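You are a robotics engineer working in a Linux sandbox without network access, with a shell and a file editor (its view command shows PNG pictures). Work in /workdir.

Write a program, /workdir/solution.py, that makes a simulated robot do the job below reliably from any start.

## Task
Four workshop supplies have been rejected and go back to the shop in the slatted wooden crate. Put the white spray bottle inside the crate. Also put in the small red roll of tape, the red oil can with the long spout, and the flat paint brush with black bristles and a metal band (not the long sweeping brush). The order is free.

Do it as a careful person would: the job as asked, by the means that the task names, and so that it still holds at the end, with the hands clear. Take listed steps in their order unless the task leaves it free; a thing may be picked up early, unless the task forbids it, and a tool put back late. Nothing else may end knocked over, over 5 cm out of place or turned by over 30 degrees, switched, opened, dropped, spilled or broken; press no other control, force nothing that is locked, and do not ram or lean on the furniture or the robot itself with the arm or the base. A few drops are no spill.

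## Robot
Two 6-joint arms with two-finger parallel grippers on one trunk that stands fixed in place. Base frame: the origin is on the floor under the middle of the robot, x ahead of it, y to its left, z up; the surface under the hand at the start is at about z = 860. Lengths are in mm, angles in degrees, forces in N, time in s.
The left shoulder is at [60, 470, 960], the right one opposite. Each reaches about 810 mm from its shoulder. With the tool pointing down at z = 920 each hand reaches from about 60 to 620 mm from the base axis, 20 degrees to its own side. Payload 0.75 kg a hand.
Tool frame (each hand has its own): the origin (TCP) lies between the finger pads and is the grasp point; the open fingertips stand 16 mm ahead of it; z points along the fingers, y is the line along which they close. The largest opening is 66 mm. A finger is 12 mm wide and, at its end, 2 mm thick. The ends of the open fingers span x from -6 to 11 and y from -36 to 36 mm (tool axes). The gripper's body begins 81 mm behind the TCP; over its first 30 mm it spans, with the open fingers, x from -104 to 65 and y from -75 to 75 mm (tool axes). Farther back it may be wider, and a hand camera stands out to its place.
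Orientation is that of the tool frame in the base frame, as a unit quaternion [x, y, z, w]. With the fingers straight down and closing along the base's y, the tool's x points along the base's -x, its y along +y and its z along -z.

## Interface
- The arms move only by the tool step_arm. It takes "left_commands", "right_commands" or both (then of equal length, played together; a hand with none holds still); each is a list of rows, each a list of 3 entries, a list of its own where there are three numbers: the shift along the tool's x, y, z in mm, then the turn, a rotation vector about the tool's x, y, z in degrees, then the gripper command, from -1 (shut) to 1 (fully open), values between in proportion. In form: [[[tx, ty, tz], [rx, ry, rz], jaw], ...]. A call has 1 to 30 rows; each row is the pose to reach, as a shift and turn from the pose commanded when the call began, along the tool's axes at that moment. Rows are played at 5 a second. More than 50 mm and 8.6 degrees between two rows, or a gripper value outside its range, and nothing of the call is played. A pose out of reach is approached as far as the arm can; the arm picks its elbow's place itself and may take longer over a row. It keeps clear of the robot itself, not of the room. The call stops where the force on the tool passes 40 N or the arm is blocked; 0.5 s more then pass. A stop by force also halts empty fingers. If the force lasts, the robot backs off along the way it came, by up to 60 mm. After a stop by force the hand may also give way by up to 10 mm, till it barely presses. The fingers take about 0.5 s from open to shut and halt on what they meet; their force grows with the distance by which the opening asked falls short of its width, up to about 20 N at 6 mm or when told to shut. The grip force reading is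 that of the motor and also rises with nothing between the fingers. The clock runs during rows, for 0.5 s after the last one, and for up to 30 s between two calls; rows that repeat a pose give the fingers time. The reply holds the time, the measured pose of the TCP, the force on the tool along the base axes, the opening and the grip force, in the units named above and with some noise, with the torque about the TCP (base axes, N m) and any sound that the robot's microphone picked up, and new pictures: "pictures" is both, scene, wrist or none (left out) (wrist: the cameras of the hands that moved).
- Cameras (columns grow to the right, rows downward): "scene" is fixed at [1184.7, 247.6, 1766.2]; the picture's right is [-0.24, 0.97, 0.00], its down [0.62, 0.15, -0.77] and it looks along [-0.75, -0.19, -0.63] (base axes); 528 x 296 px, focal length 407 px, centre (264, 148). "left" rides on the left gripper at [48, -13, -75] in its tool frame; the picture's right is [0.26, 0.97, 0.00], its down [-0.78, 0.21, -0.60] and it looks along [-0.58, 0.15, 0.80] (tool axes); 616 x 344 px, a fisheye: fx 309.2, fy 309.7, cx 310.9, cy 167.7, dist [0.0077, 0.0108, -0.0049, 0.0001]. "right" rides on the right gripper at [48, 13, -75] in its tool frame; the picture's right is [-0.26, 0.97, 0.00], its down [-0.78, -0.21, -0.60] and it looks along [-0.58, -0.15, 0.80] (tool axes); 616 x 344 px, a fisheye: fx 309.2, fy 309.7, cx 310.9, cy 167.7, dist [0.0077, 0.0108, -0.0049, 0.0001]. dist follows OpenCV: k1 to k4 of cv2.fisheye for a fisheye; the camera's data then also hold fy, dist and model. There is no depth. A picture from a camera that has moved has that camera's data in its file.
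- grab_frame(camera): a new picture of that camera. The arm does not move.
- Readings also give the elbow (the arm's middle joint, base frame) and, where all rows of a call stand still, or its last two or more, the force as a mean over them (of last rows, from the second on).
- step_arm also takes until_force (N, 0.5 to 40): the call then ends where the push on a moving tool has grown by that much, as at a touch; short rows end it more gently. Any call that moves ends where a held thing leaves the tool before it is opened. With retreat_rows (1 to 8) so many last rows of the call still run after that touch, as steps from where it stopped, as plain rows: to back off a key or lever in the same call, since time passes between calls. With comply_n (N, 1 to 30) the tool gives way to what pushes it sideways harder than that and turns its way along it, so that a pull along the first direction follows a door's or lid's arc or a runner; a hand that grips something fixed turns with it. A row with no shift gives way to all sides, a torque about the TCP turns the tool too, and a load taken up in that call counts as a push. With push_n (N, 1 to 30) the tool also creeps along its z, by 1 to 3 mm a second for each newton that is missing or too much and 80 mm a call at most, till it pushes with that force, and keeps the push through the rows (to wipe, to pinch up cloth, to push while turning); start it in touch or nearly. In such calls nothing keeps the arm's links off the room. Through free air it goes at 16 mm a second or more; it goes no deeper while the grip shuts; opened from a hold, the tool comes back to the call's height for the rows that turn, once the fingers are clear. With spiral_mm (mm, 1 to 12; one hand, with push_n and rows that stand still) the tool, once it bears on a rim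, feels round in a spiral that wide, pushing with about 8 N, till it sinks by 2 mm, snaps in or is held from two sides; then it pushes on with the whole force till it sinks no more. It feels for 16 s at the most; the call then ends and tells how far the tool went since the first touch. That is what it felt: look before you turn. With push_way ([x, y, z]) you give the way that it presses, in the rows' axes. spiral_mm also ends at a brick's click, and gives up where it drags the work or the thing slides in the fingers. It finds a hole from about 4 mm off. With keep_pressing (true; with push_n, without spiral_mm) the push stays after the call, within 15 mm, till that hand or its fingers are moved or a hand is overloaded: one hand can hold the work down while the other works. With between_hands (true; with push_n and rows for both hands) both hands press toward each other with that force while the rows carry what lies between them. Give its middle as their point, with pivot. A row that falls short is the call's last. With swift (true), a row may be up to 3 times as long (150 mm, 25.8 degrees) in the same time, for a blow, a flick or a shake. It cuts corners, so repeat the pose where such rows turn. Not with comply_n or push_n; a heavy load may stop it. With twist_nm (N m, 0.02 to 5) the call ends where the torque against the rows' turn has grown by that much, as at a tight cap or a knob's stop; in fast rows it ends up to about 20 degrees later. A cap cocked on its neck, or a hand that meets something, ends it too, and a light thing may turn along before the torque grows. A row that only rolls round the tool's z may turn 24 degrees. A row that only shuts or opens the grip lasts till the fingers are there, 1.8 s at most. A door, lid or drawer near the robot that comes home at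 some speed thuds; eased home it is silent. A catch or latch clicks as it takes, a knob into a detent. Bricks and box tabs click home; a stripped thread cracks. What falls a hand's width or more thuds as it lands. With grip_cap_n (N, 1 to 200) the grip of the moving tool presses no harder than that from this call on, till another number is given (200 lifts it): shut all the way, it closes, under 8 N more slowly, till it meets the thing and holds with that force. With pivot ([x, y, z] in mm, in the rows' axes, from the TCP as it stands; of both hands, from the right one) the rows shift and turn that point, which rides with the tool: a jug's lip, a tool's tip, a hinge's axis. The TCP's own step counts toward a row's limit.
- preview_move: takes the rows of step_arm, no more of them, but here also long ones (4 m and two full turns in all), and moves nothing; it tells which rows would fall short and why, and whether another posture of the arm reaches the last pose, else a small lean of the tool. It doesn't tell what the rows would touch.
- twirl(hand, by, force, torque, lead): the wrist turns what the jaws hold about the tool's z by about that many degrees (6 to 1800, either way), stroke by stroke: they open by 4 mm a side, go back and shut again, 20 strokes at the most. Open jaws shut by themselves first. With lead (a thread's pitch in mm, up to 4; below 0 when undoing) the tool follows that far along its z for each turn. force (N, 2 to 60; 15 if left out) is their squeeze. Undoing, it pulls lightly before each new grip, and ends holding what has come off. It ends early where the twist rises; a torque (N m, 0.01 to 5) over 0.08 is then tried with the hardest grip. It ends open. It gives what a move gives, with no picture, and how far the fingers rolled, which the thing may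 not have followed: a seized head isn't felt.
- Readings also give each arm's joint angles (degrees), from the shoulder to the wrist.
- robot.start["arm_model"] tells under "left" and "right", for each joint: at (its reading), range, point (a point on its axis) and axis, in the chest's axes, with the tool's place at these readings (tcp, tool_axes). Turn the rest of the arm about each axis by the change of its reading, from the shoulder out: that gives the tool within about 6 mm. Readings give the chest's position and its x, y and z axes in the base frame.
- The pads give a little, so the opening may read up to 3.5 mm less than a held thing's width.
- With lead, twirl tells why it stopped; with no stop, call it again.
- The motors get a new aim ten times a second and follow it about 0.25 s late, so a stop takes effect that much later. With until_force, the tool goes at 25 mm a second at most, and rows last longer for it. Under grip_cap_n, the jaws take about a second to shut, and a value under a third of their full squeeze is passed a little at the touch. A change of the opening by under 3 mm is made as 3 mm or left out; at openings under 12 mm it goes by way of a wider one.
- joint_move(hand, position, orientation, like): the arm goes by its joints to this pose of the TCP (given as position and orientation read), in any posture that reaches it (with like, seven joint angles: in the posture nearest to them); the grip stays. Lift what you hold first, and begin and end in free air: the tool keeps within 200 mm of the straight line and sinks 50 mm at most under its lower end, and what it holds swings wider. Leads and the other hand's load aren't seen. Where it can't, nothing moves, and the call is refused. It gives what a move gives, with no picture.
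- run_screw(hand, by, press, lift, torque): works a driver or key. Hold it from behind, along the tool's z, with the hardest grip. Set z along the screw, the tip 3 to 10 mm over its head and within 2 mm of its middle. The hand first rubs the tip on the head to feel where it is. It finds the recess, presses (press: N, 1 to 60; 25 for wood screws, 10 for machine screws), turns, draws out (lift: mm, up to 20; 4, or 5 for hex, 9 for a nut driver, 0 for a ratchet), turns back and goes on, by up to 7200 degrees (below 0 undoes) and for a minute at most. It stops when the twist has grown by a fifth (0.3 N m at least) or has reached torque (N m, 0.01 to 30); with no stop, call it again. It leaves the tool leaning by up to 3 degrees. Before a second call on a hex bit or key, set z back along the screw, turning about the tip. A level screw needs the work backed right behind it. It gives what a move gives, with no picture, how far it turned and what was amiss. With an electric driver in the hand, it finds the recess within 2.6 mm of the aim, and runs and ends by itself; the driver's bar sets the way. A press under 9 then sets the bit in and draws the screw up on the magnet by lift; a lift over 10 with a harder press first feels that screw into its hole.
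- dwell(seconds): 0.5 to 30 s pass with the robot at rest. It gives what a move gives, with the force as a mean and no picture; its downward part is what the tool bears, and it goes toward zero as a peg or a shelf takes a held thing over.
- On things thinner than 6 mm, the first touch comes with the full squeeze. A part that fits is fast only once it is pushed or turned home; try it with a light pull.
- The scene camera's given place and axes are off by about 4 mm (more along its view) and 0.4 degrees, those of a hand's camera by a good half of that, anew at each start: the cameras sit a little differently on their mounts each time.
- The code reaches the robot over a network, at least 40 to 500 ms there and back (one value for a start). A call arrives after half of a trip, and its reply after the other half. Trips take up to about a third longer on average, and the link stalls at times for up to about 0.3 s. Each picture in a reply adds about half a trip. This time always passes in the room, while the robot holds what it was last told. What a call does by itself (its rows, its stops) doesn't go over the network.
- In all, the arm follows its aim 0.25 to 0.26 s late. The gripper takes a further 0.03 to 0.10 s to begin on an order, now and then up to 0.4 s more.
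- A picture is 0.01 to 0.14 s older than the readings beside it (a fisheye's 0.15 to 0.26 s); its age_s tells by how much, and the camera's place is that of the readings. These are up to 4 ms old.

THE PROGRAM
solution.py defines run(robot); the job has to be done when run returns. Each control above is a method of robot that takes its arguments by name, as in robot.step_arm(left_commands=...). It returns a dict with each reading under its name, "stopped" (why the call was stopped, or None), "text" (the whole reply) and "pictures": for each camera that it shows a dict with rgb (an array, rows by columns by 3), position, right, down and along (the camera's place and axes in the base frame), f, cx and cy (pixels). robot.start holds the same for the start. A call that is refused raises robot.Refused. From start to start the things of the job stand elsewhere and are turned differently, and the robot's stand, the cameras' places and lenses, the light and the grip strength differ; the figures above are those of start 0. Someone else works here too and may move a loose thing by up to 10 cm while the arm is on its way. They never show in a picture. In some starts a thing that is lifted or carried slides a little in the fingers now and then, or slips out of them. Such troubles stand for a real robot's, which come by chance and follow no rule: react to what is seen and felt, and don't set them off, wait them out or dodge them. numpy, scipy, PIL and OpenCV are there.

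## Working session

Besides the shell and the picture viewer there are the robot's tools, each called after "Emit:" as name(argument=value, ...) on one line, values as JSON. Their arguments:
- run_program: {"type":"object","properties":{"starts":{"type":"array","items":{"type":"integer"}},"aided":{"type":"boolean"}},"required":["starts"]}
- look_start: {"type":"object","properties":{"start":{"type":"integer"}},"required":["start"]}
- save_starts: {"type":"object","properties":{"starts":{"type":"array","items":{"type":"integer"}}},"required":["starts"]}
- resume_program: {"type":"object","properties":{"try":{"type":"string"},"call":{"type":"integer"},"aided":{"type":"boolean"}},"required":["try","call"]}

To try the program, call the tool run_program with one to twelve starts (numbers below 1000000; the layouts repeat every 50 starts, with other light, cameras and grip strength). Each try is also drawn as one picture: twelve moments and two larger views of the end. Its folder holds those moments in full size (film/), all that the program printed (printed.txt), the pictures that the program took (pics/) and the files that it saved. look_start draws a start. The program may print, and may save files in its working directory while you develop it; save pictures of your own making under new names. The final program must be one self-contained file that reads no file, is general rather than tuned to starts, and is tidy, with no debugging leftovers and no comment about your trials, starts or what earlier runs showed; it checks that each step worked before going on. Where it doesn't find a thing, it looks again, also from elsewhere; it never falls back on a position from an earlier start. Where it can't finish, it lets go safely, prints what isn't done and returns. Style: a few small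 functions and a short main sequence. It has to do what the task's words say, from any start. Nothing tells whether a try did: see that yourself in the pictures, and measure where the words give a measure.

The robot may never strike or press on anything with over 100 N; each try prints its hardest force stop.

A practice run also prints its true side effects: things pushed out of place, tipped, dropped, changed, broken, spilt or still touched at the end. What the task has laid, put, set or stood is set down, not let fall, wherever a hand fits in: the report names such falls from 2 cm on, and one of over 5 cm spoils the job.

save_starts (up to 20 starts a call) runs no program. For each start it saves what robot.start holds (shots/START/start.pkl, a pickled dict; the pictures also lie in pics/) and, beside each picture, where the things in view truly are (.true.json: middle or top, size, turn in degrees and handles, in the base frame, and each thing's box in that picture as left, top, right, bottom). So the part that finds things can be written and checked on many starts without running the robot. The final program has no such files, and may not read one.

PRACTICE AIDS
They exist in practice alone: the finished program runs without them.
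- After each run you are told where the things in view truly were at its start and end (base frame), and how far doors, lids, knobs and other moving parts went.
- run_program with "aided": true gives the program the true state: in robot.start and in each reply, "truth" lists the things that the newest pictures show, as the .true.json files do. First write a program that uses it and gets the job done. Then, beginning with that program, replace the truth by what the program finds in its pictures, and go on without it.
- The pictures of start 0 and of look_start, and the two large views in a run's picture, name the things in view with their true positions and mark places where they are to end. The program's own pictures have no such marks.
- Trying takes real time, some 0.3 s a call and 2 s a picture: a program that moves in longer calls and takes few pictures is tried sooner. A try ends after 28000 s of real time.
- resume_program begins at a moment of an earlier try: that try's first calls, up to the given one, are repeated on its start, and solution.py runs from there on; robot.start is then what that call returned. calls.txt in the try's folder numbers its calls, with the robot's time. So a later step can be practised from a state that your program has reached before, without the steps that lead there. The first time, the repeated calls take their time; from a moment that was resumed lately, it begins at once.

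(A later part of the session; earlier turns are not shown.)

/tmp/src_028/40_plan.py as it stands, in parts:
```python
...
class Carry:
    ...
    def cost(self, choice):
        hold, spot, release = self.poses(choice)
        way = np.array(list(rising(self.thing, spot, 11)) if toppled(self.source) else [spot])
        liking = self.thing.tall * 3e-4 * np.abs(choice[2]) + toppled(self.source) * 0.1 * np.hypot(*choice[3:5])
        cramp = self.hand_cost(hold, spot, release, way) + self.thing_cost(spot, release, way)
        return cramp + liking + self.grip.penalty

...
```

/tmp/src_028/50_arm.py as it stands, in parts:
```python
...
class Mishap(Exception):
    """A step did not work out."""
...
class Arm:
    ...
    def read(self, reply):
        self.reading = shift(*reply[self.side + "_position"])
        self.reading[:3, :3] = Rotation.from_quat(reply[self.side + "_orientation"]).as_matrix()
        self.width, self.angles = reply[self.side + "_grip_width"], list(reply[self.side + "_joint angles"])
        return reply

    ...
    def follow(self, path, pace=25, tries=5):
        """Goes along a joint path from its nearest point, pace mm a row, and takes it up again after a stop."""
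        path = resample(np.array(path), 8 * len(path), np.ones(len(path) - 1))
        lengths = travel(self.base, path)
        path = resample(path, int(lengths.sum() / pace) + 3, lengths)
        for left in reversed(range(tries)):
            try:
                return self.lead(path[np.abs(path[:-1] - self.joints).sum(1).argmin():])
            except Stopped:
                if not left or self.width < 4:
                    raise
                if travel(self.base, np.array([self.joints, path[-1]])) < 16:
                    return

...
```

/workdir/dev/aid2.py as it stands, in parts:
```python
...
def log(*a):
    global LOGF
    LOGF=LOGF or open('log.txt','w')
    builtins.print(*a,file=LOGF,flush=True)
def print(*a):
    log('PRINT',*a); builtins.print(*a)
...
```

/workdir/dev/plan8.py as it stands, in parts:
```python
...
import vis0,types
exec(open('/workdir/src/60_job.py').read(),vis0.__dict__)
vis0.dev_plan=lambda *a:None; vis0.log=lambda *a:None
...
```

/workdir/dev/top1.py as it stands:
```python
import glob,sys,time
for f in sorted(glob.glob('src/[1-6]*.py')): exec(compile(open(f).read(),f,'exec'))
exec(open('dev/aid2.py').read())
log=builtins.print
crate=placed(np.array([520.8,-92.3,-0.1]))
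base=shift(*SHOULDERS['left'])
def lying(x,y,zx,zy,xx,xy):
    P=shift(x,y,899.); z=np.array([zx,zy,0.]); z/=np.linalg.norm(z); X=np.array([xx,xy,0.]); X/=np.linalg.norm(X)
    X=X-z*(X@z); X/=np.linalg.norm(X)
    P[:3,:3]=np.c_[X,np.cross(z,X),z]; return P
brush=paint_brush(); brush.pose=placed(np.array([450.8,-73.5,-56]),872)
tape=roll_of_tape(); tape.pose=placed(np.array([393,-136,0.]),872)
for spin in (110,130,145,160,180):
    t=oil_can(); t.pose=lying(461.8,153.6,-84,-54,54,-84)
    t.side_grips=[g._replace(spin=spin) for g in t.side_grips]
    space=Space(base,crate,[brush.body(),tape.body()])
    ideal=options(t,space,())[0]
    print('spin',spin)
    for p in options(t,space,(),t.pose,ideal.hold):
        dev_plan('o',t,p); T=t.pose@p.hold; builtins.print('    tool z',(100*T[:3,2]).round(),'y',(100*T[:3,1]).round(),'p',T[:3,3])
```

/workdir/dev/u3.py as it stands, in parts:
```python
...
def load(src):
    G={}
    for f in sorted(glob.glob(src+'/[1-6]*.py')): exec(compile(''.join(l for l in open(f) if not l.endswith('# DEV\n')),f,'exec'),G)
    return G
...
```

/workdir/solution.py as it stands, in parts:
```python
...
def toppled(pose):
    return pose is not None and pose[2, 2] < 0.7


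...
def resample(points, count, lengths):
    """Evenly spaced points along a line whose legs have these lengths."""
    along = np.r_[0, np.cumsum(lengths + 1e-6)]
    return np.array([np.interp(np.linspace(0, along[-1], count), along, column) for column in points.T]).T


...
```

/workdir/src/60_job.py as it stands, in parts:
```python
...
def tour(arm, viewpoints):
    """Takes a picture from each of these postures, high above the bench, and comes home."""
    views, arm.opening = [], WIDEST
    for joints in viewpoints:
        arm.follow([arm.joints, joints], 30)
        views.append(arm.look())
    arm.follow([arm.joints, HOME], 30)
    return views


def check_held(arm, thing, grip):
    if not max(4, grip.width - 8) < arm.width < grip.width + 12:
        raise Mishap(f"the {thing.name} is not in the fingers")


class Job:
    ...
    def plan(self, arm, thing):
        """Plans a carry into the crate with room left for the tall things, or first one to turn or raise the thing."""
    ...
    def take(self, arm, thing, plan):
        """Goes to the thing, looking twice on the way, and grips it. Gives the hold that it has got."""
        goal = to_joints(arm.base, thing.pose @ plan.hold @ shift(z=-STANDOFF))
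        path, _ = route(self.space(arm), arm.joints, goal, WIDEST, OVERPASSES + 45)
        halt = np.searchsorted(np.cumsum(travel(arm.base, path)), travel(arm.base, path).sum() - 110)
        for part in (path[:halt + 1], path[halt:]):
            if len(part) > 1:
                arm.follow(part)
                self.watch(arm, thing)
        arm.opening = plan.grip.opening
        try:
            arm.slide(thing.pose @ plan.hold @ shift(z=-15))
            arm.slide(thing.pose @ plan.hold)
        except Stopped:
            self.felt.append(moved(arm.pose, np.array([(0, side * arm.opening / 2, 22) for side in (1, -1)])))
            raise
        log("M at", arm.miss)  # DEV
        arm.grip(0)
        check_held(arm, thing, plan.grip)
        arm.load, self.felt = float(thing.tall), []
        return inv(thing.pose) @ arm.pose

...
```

View /workdir/runs/032_start225/film.png

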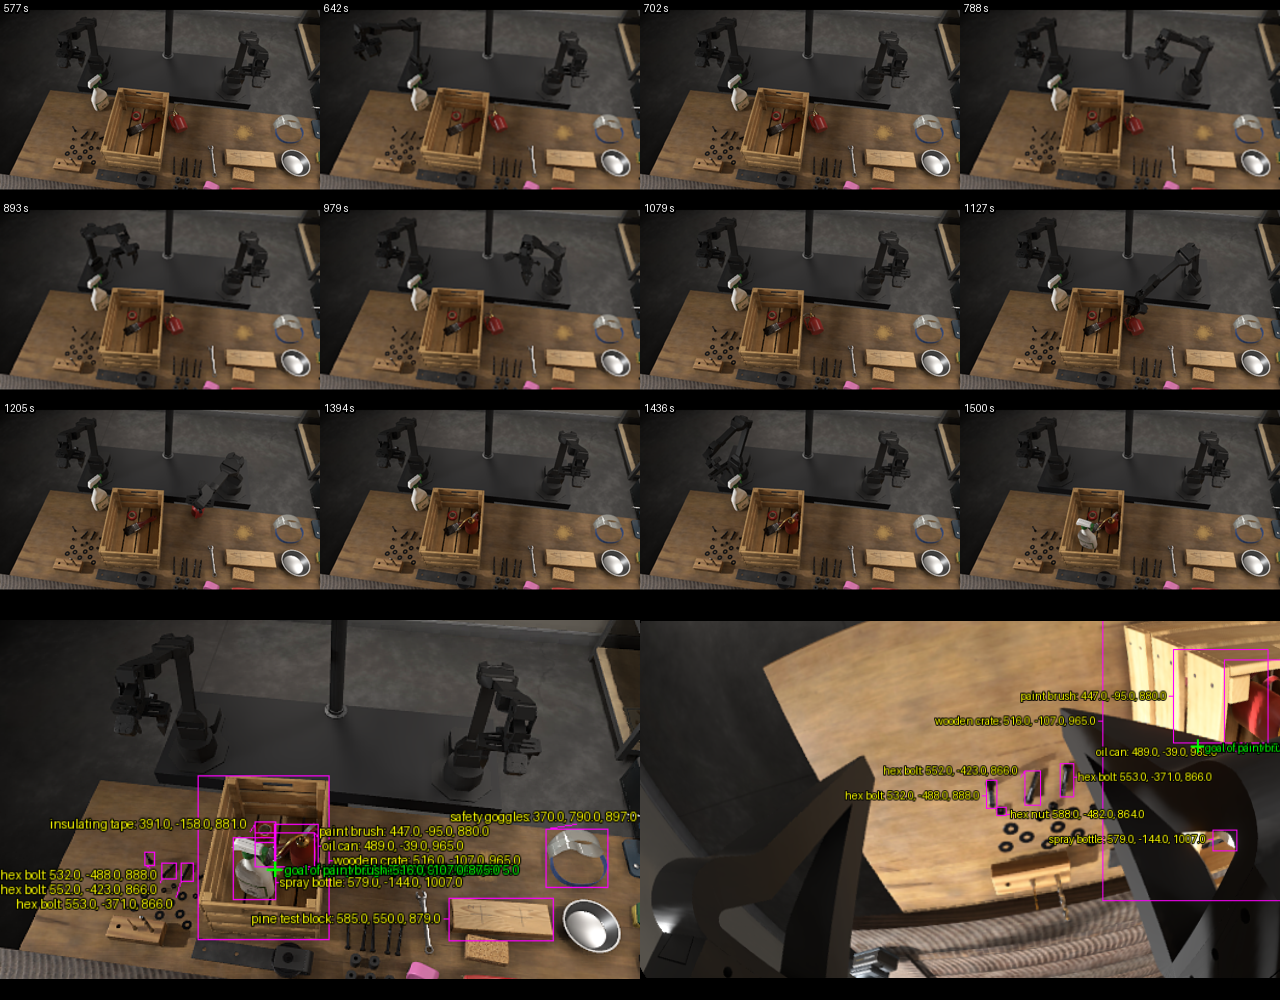

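```bash
cd /workdir && grep -vE "grab_frame|^skew" runs/032_start225/log.txt | cut -c1-210 | awk 'NR>31 && NR<56'; grep -vE "grab_frame|^skew" runs/032_start225/log.txt | cut -c1-210 | awk 'NR>200' | grep -vE "step_arm" | head -50
```

```text
S left 3.09 [516.4 -89.5 855.2] [ 0.   0.3 -0.1  0.2  1.5  0.3]
S right 3.37 [524.3 -95.1 861.3] [ 0.  -0.3  0.  -1.3 -0.7  2.4]
CRATE [520.3 -92.3] -0.1 scene [-2.7 -1.6] [0.79, 0.75] cpu 12
F locate spray bottle [ 331.2 -378.6  860. ] -37 err [ 1.4 -0.4] 0  seen 8  0.65/81 0.68/76 0.49/103 0.79/63 0.65/43 0.73/32
F locate oil can [461.8 152.7 899. ] -59 LYING z[-85. -52.   0.] x[ 52. -85.   0.]  seen 10  0.81/88 0.83/86 0.73/94 0.79/85 0.71/86 0.74/82
F locate paint brush [450.3 -73.7 872. ] -56 err [-2.   2.5] -1  seen 8  0.69/71 0.63/55 0.68/47 0.68/43 0.61/44 0.76/30
F locate roll of tape [ 392.6 -136.5  872. ] 30 err [-0.7 -0.3] -34  seen 5  0.81/35 0.75/34 0.77/21 0.80/18 0.82/15 -
P ideal oil can 2 cost 3.21 gaps [ 3. 16. 13.  0.] strain 4 [ 0.9 36.5  0.  -0.2  0.8 -0.2  0.   0. ] spot [494.  -15.7] 151
P option oil can 4 cost 2.06 gaps [16.  3. 55. 66.  9. 28. 47. 33. 69. 80. 60. 13. inf] strain 0 [  0.3 -78.  149.3  -0.6   1.   -0.5   0.    0. ] spot [360.  311.2] -86
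P plan oil can 4 cost 2.06 gaps [16.  3. 55. 66.  9. 28. 47. 33. 69. 80. 60. 13. inf] strain 0 [  0.3 -78.  149.3  -0.6   1.   -0.5   0.    0. ] spot [360.  311.2] -86
gaps [28, 28, 28] [0.06, 0.06, 0.06]
   #73 step_arm left 20 t 736.8 p [ 331.   176.8 1140.9] f [2.7 1.8 6.5] w 65.9 0.1  
   #74 step_arm left 9 t 739.4 p [ 346.6  157.7 1015.6] f [2.7 0.6 5.4] w 65.9 0.1  
F watch oil can [465.7 150.4 899. ] -61 LYING z[-87. -49.   0.] x[ 49. -87.   0.] d [ 3.8 -2.2] seen 2 rel 0.95 0.50/31 0.81/96
   #78 step_arm left 7 t 744.8 p [314.8 132.5 917.9] f [-8.9  9.3  3.3] w 65.9 0.0  
F watch oil can [465.9 156.6 899. ] -53 LYING z[-79. -61.   0.] x[ 61. -79.   0.] d [-5.7  4. ] seen 2 rel 0.96 0.67/77 0.80/95
   #82 step_arm left 20 t 752.8 p [343.2  83.8 901.6] f [-3.5 12.   3.7] w 39.8 0.0  
T wooden crate [519.0, -94.0, 965.0] -179.0 0 [860.0, 1070.0]
T insulating tape [392.0, -140.0, 881.0] 65.0 0 [872.0, 891.0]
T oil can [381.0, 133.0, 893.0] -48.0 86 [815.0, 971.0]
T paint brush [451.0, -79.0, 880.0] -54.0 0 [872.0, 889.0]
   #83 step_arm left 20 t 757.8 p [304.7  86.7 880.1] f [ 5.1 -6.5  6.7] w 40.2 0.8  
   #84 step_arm left 20 t 762.0 p [298.2  94.7 888.1] f [-0.2 -0.5  1.5] w 40.6 1.2 stopped in row 18 (left hand): the arm was blocked (hand on something outside); the commanded pose is now the measured one 
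T wooden crate [516.0, -109.0, 965.0] -176.0 0 [860.0, 1070.0]
T insulating tape [391.0, -158.0, 881.0] 67.0 0 [872.0, 891.0]
T oil can [489.0, -39.0, 965.0] 152.0 0 [872.0, 1058.0]
gaps [18, 18, 18] [0.36, 0.36, 0.36]
F locate oil can [462.  -27.6 872. ] 155 err [-2.4  3.5] 2 d [-17.7   8.1] seen 1  0.91/73 0.88/7 - - -
S left 3.02 [ 513.2 -106.7  855.7] [ 0.   0.3 -0.1  0.2  1.5  0.3]
S right 3.25 [ 520.  -113.1  861.8] [ 0.  -0.4  0.1 -1.3 -0.8  2.5]
CRATE [ 516.6 -109.9] 3.4 scene [-2.5 -1.5] [0.83, 0.83] cpu 243
F locate spray bottle [ 331.8 -377.7  860. ] -36 err [-0.7  2.7] 1 d [0.2 2.6] seen 7  0.69/80 0.70/74 0.69/59 0.39/101 0.51/57 0.72/38
F locate oil can [466.8 -24.7 872. ] 152 err [2.5 4.4] -0 d [-12.9  11. ] seen 9  0.80/84 0.82/75 0.79/76 0.97/61 0.78/74 0.93/51
F locate paint brush [446.8 -92.9 872. ] -53 err [-0.8  5.5] -2 d [1.3 4.1] seen 5  0.73/49 0.66/34 0.60/34 0.64/32 0.74/24 0.38/41
F locate roll of tape [ 392.4 -159.6  872. ] 70 err [0.4 2.3] 3 d [0.4 3.3] seen 4  0.86/35 0.87/33 0.91/26 0.68/34 0.83/2 -
P option spray bottle 1 cost 0.35 gaps [32. 81. 61. 41. 83. 37. inf] strain 1 [ 0.  64.8  1.7  0.5 -0.5 -0.1  0.   0. ] spot [ 597.8 -157.4] -96
P option spray bottle 2 cost 0.76 gaps [45. 52. 87. 72. 41. inf] strain 1 [ 0.1 60.   0.   0.6 -0.7  0.1  0.   0. ] spot [ 614.7 -170.7] 21
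gaps [18, 18, 18] [0.17, 0.17, 0.16]
gaps [18, 18, 18] [0.17, 0.17, 0.16]
P plan spray bottle 1 cost 0.35 gaps [32. 81. 61. 41. 83. 37. inf] strain 1 [ 0.  64.8  1.7  0.5 -0.5 -0.1  0.   0. ] spot [ 597.8 -157.4] -96
gaps [24, 24, 24] [0.09, 0.09, 0.09]
F watch spray bottle [ 330.7 -377.8  860. ] -38 err [-1.7  2.6] -2 d [-1.  -0.1] seen 2 rel 0.97 0.64/86 0.61/103
F watch spray bottle [ 330.7 -377.8  860. ] -38 err [-1.8  2.6] -1 d [-1.1 -0.1] seen 2 rel 0.96 0.59/60 0.61/103
M at [0.3 0.2 0.5]
C [0. 0. 0.] [0.83, 0.83]
gaps [18, 18, 18] [0.18, 0.17, 0.17]
T spray bottle [326.0, -376.0, 1030.0] -36.0 1 [894.0, 1166.0]
M leg [-1.2 -1.5 -4.6] [-21.8 124.7]
T spray bottle [529.0, -328.0, 1266.0] -56.0 1 [1130.0, 1402.0]
T spray bottle [422.0, -202.0, 1337.0] -62.0 2 [1200.0, 1474.0]
M leg [ 0.7  4.6 -3. ] [10.9 32.2]
T spray bottle [611.0, -137.0, 1051.0] -90.0 5 [912.0, 1191.0]
T spray bottle [591.0, -146.0, 1032.0] -98.0 5 [894.0, 1169.0]
M leg [-1.3  5.7 -6.9] [37.2 57.2]
T spray bottle [592.0, -148.0, 1008.0] -97.0 5 [871.0, 1145.0]
M leg [-0.   3.9  4.4] [37.4 62.3]
T spray bottle [585.0, -144.0, 1008.0] -104.0 2 [871.0, 1144.0]
T spray bottle [579.0, -144.0, 1007.0] -104.0 0 [872.0, 1142.0]
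gaps [29, 29, 29] [0.06, 0.06, 0.06]
F locate spray bottle [ 583.5 -148.9  872. ] -105 err [4.4 0.9] -1 d [-14.3   8.4] seen 3  0.60/81 0.50/80 0.40/54 0.53/34 0.35/34
PRINT The paint brush is in the crate.
PRINT The roll of tape is in the crate.
PRINT The oil can is in the crate.
PRINT The spray bottle is in the crate.
cpu 298
```

```bash
cd /workdir && cat > dev/wr.py <<'EOF'
import glob,sys,pickle
for f in sorted(glob.glob('src/[1-6]*.py')): exec(compile(open(f).read(),f,'exec'))
np.set_printoptions(precision=0,suppress=True,linewidth=200)
start,L=pickle.load(open('runs/032_start225/log.pkl','rb'))
for i,(n,kw,r) in enumerate(L[72:88],73):
    if n=='step_arm':
        print(i,n,np.array(r['left_joint angles']),[l for l in r['text'].split('\n') if 'reach' in l or 'short' in l])
        if i in (82,83,84): print(np.array([x[0]+x[1] for x in kw['left_commands']])[::3])
s=pickle.load(open(glob.glob('shots/*/start.pkl')[0],'rb'))
print([j['range'] for j in s['arm_model']['left']['joints']] if 'joints' in s['arm_model']['left'] else s['arm_model']['left'])
EOF
python dev/wr.py
```

```text
73 step_arm [ 21. -13.   0. 115.  76.  65. -36.] []
74 step_arm [ 35.  -8.   0. 137. 121.  33. -55.] []
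78 step_arm [ 44.   3.   0. 139. 132.  25. -64.] []
82 step_arm [ 49.  12.   0. 127. 138.  18. -92.] []
[[ -6.  -0.   8.  -1.  -2.  -1.]
 [-21.  -7.  29.  -1.  -7.  -4.]
 [-36. -13.  50.  -2. -11.  -7.]
 [-32. -18.  53.  -2. -10.  -1.]
 [-23. -18.  55.  -3.  -7.   8.]
 [-14. -17.  57.  -3.  -4.  16.]
 [ -6. -14.  57.  -4.  -2.  24.]]
83 step_arm [ 50.  12.   0. 125.  83.  18. -95.] []
[[ 3. -0.  0.  0.  1.  3.]
 [12.  0.  0.  0.  3. 11.]
 [20.  2.  0.  0.  6. 19.]
 [28.  5. -1.  0.  8. 27.]
 [36.  9. -1.  1. 11. 36.]
 [43. 14. -3.  1. 14. 44.]
 [49. 19. -4.  1. 16. 52.]]
84 step_arm [ 52.   9.   0. 123.  44.  17. -88.] []
[[ 3. -0.  0.  0.  1.  3.]
 [11.  0.  0.  0.  3. 11.]
 [19.  2. -0.  0.  6. 19.]
 [27.  5. -1.  1.  8. 28.]
 [34.  9. -2.  1. 11. 36.]
 [41. 14. -3.  1. 13. 44.]
 [47. 20. -4.  1. 16. 52.]]
85 step_arm [ 52.   9.   0. 123.  44.  17. -88.] []
86 step_arm [ 50.  -3.   0. 126.  35.  25. -80.] []
87 step_arm [ 50.  -3.   0. 126.  33.  25. -78.] []
{'at': [-0.05, -19.28, 0.0, 90.84, 0.01, 108.86, -0.24], 'range': [[-175.0, 175.0], [-104.0, 70.0], [0.0, 0.0], [2.0, 178.0], [-175.0, 175.0], [-105.0, 126.0], [-175.0, 175.0]], 'point': [[60.0, 470.0, -48.0], [60.0, 470.0, 0.0], [60.0, 470.0, 0.0], [17.2, 470.0, 302.8], [206.9, 470.1, 366.1], [301.8, 470.2, 397.7], [301.0, 470.2, 293.0]], 'axis': [[0.0, 0.0, -1.0], [-0.0009, 1.0, 0.0], [0.0, 0.0, 0.0], [-0.0009, 1.0, 0.0], [-0.9487, -0.0009, -0.3163], [-0.0008, 1.0, -0.0002], [0.0073, 0.0002, 1.0]], 'slides': [False, False, False, False, False, False, False], 'tcp': [300.4, 470.2, 198.0], 'tool_axes': [[-1.0, 0.0025, 0.0065], [0.0025, 1.0, -0.0003], [-0.0065, -0.0002, -1.0]]}
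```

```bash
cd /workdir && python - <<'EOF'
p='src/50_arm.py'; s=open(p).read()
old='''        path = resample(np.array(path), 8 * len(path), np.ones(len(path) - 1))
'''
new='''        if np.abs(np.diff(path, axis=0)).max() > 180:
            raise Mishap("the wrist would have to turn over")
'''+old
assert old in s
open(p,'w').write(s.replace(old,new))
p='src/60_job.py'; s=open(p).read()
old='''    for joints in viewpoints:
        arm.follow([arm.joints, joints], 30)
'''
new='''    for joints in viewpoints:
        arm.follow(np.linspace(arm.joints, joints, 3), 30)
'''
assert old in s
s=s.replace(old,new)
old='''        except Stopped:
            check_held(arm, thing, plan.grip)
'''
new='''        except Mishap:
            check_held(arm, thing, plan.grip)
'''
assert old in s
s=s.replace(old,new)
open(p,'w').write(s)
EOF
bash dev/mk.sh final; diff /tmp/solution_028.py solution.py; awk 'length>121' solution.py | head; grep -n "follow(" solution.py
```

```text
185c185
<     side_grips = [Grip((-6, 0, 144), 8, 40, (facing,), leans, spin=110, slant=-23, depth=4, hooked=True)
---
>     side_grips = [Grip((-6, 0, 144), 8, 40, (facing,), leans, spin=150, slant=-23, depth=4, hooked=True)
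920a921,922
>         if np.abs(np.diff(path, axis=0)).max() > 180:
>             raise Mishap("the wrist would have to turn over")
962c964
<         arm.follow([arm.joints, joints], 30)
---
>         arm.follow(np.linspace(arm.joints, joints, 3), 30)
1011c1013
<         """Looks over the bench with both hands, from other places each time, and finds what is on it."""
---
>         """Looks over the bench with both hands, from other places each time. A thing not found loses two attempts."""
1013,1016d1014
<         for thing in self.waiting():
<             thing.tries += 2 * (again and not thing.seen)
<         for arm in self.arms:
<             self.go_home(arm)
1018,1024c1016,1028
<         tours = [tour(arm, viewpoints * MIRROR[arm.side]) for arm in self.arms]
<         self.views = sum(tours, [])
<         self.align(tours)
<         scene = self.scene()
<         for thing in sorted(self.things, key=lambda thing: -len(thing.solid)):
<             self.locate(thing, self.views, scene, 60 if thing.packed and thing.seen else np.inf)
<         self.clutter = find_clutter(self.views, self.crate, [thing.body() for thing in self.others(None)])
---
>         try:
>             for arm in self.arms:
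>                 self.go_home(arm)
>             tours = [tour(arm, viewpoints * MIRROR[arm.side]) for arm in self.arms]
>             self.views = sum(tours, [])
>             self.align(tours)
>             scene = self.scene()
>             for thing in sorted(self.things, key=lambda thing: -len(thing.solid)):
>                 self.locate(thing, self.views, scene, 60 if thing.packed and thing.seen else np.inf)
>             self.clutter = find_clutter(self.views, self.crate, [thing.body() for thing in self.others(None)])
>         finally:
>             for thing in self.waiting():
>                 thing.tries += 2 * (not thing.seen)
1146c1150
<         except Stopped:
---
>         except Mishap:
1181c1185,1187
<         if plan.cost > 12:
---
>         gripping = to_joints(arm.base, thing.pose[None] @ plan.hold)
>         if plan.cost > 12 or Space(arm.base, self.crate, []).gaps(gripping, plan.grip.opening).min() < -5:
>             thing.tries += 2
919:    def follow(self, path, pace=25, tries=5):
937:        self.follow(to_joints(self.base, between(self.pose, goal, 6)), 12, 1)
964:        arm.follow(np.linspace(arm.joints, joints, 3), 30)
966:    arm.follow([arm.joints, HOME], 30)
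1010:            arm.follow(route(self.space(arm), arm.joints, HOME, arm.opening, OVERPASSES + 45)[0])
1127:                arm.follow(part)
1148:                arm.follow(leg, pace)
1152:            arm.follow([*path[::-1], start], 15, 12)
1158:        arm.follow(to_joints(arm.base, np.array(list(rising(thing, plan.spot, 16))) @ hold), 15)
1169:        arm.follow([arm.joints, backed if grip.hooked else raised(arm.base, arm.pose, 45)], 12)
```

```bash
cd /workdir && python - <<'EOF'
p='src/40_plan.py'; s=open(p).read()
old='''        liking = self.thing.tall * 3e-4 * np.abs(choice[2]) + toppled(self.source) * 0.1 * np.hypot(*choice[3:5])
'''
new='''        spin = self.thing.tall * np.abs(choice[2])
        liking = 3e-4 * spin + 0.01 * np.maximum(spin - 110, 0) + toppled(self.source) * 0.1 * np.hypot(*choice[3:5])
'''
assert old in s
open(p,'w').write(s.replace(old,new))
EOF
python dev/top1.py 2>&1 | grep -v PRINT | tail -12
bash dev/mk.sh final; awk 'length>121' solution.py | head -3; cp solution.py /tmp/solution_033.py; rm -rf /tmp/src_033; cp -r src /tmp/src_033; grep -nE "DEV|open\(|INFO|log\(\"" solution.py
```

```text
P o oil can 3 cost 4.79 gaps [20. -4. 32. 24. 14.  9. 21. 23. 55. 68. 45.  9. inf] strain 1 [  0.3  76.4 121.9  -0.7   0.9  -0.4   0.    0. ] spot [345.9 302.3] -68
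    tool z [ 32. -47. -83.] y [ 14. -84.  53.] p [336.2  82.6 902.3]
spin 160
P o oil can 4 cost 3.01 gaps [16.  1. 54. 66.  9. 26. 45. 31. 68. 79. 59. 13. inf] strain 0 [  0.3 -78.  150.1  -0.7   1.   -0.5   0.    0. ] spot [356.8 313.5] -86
    tool z [ 35. -80. -49.] y [ -8.  49. -87.] p [336.   84.  900.9]
P o oil can 3 cost 4.78 gaps [19. -4. 32. 24. 13.  9. 21. 25. 55. 65. 42.  9. inf] strain 1 [  0.4  76.9 122.1  -0.9   0.7  -0.4   0.    0. ] spot [319.8 267.8] -75
    tool z [ 31. -47. -82.] y [ 14. -83.  53.] p [336.2  82.7 902.3]
spin 180
P o oil can 4 cost 3.01 gaps [16.  1. 48. 66. 10. 25. 39. 29. 67. 80. 60. 12. inf] strain 0 [  0.4 -77.6 150.1  -0.8   1.   -0.5   0.    0. ] spot [331.7 311.3] -82
    tool z [ 35. -80. -49.] y [ -8.  49. -87.] p [336.   84.  900.9]
P o oil can 3 cost 4.79 gaps [19. -4. 33. 23. 13. 10. 22. 25. 55. 63. 40.  9. inf] strain 1 [  0.1  77.5 122.4  -0.9   0.7  -0.4   0.    0. ] spot [325.4 263.3] -77
    tool z [ 30. -48. -82.] y [ 14. -83.  54.] p [336.2  82.7 902.3]
```

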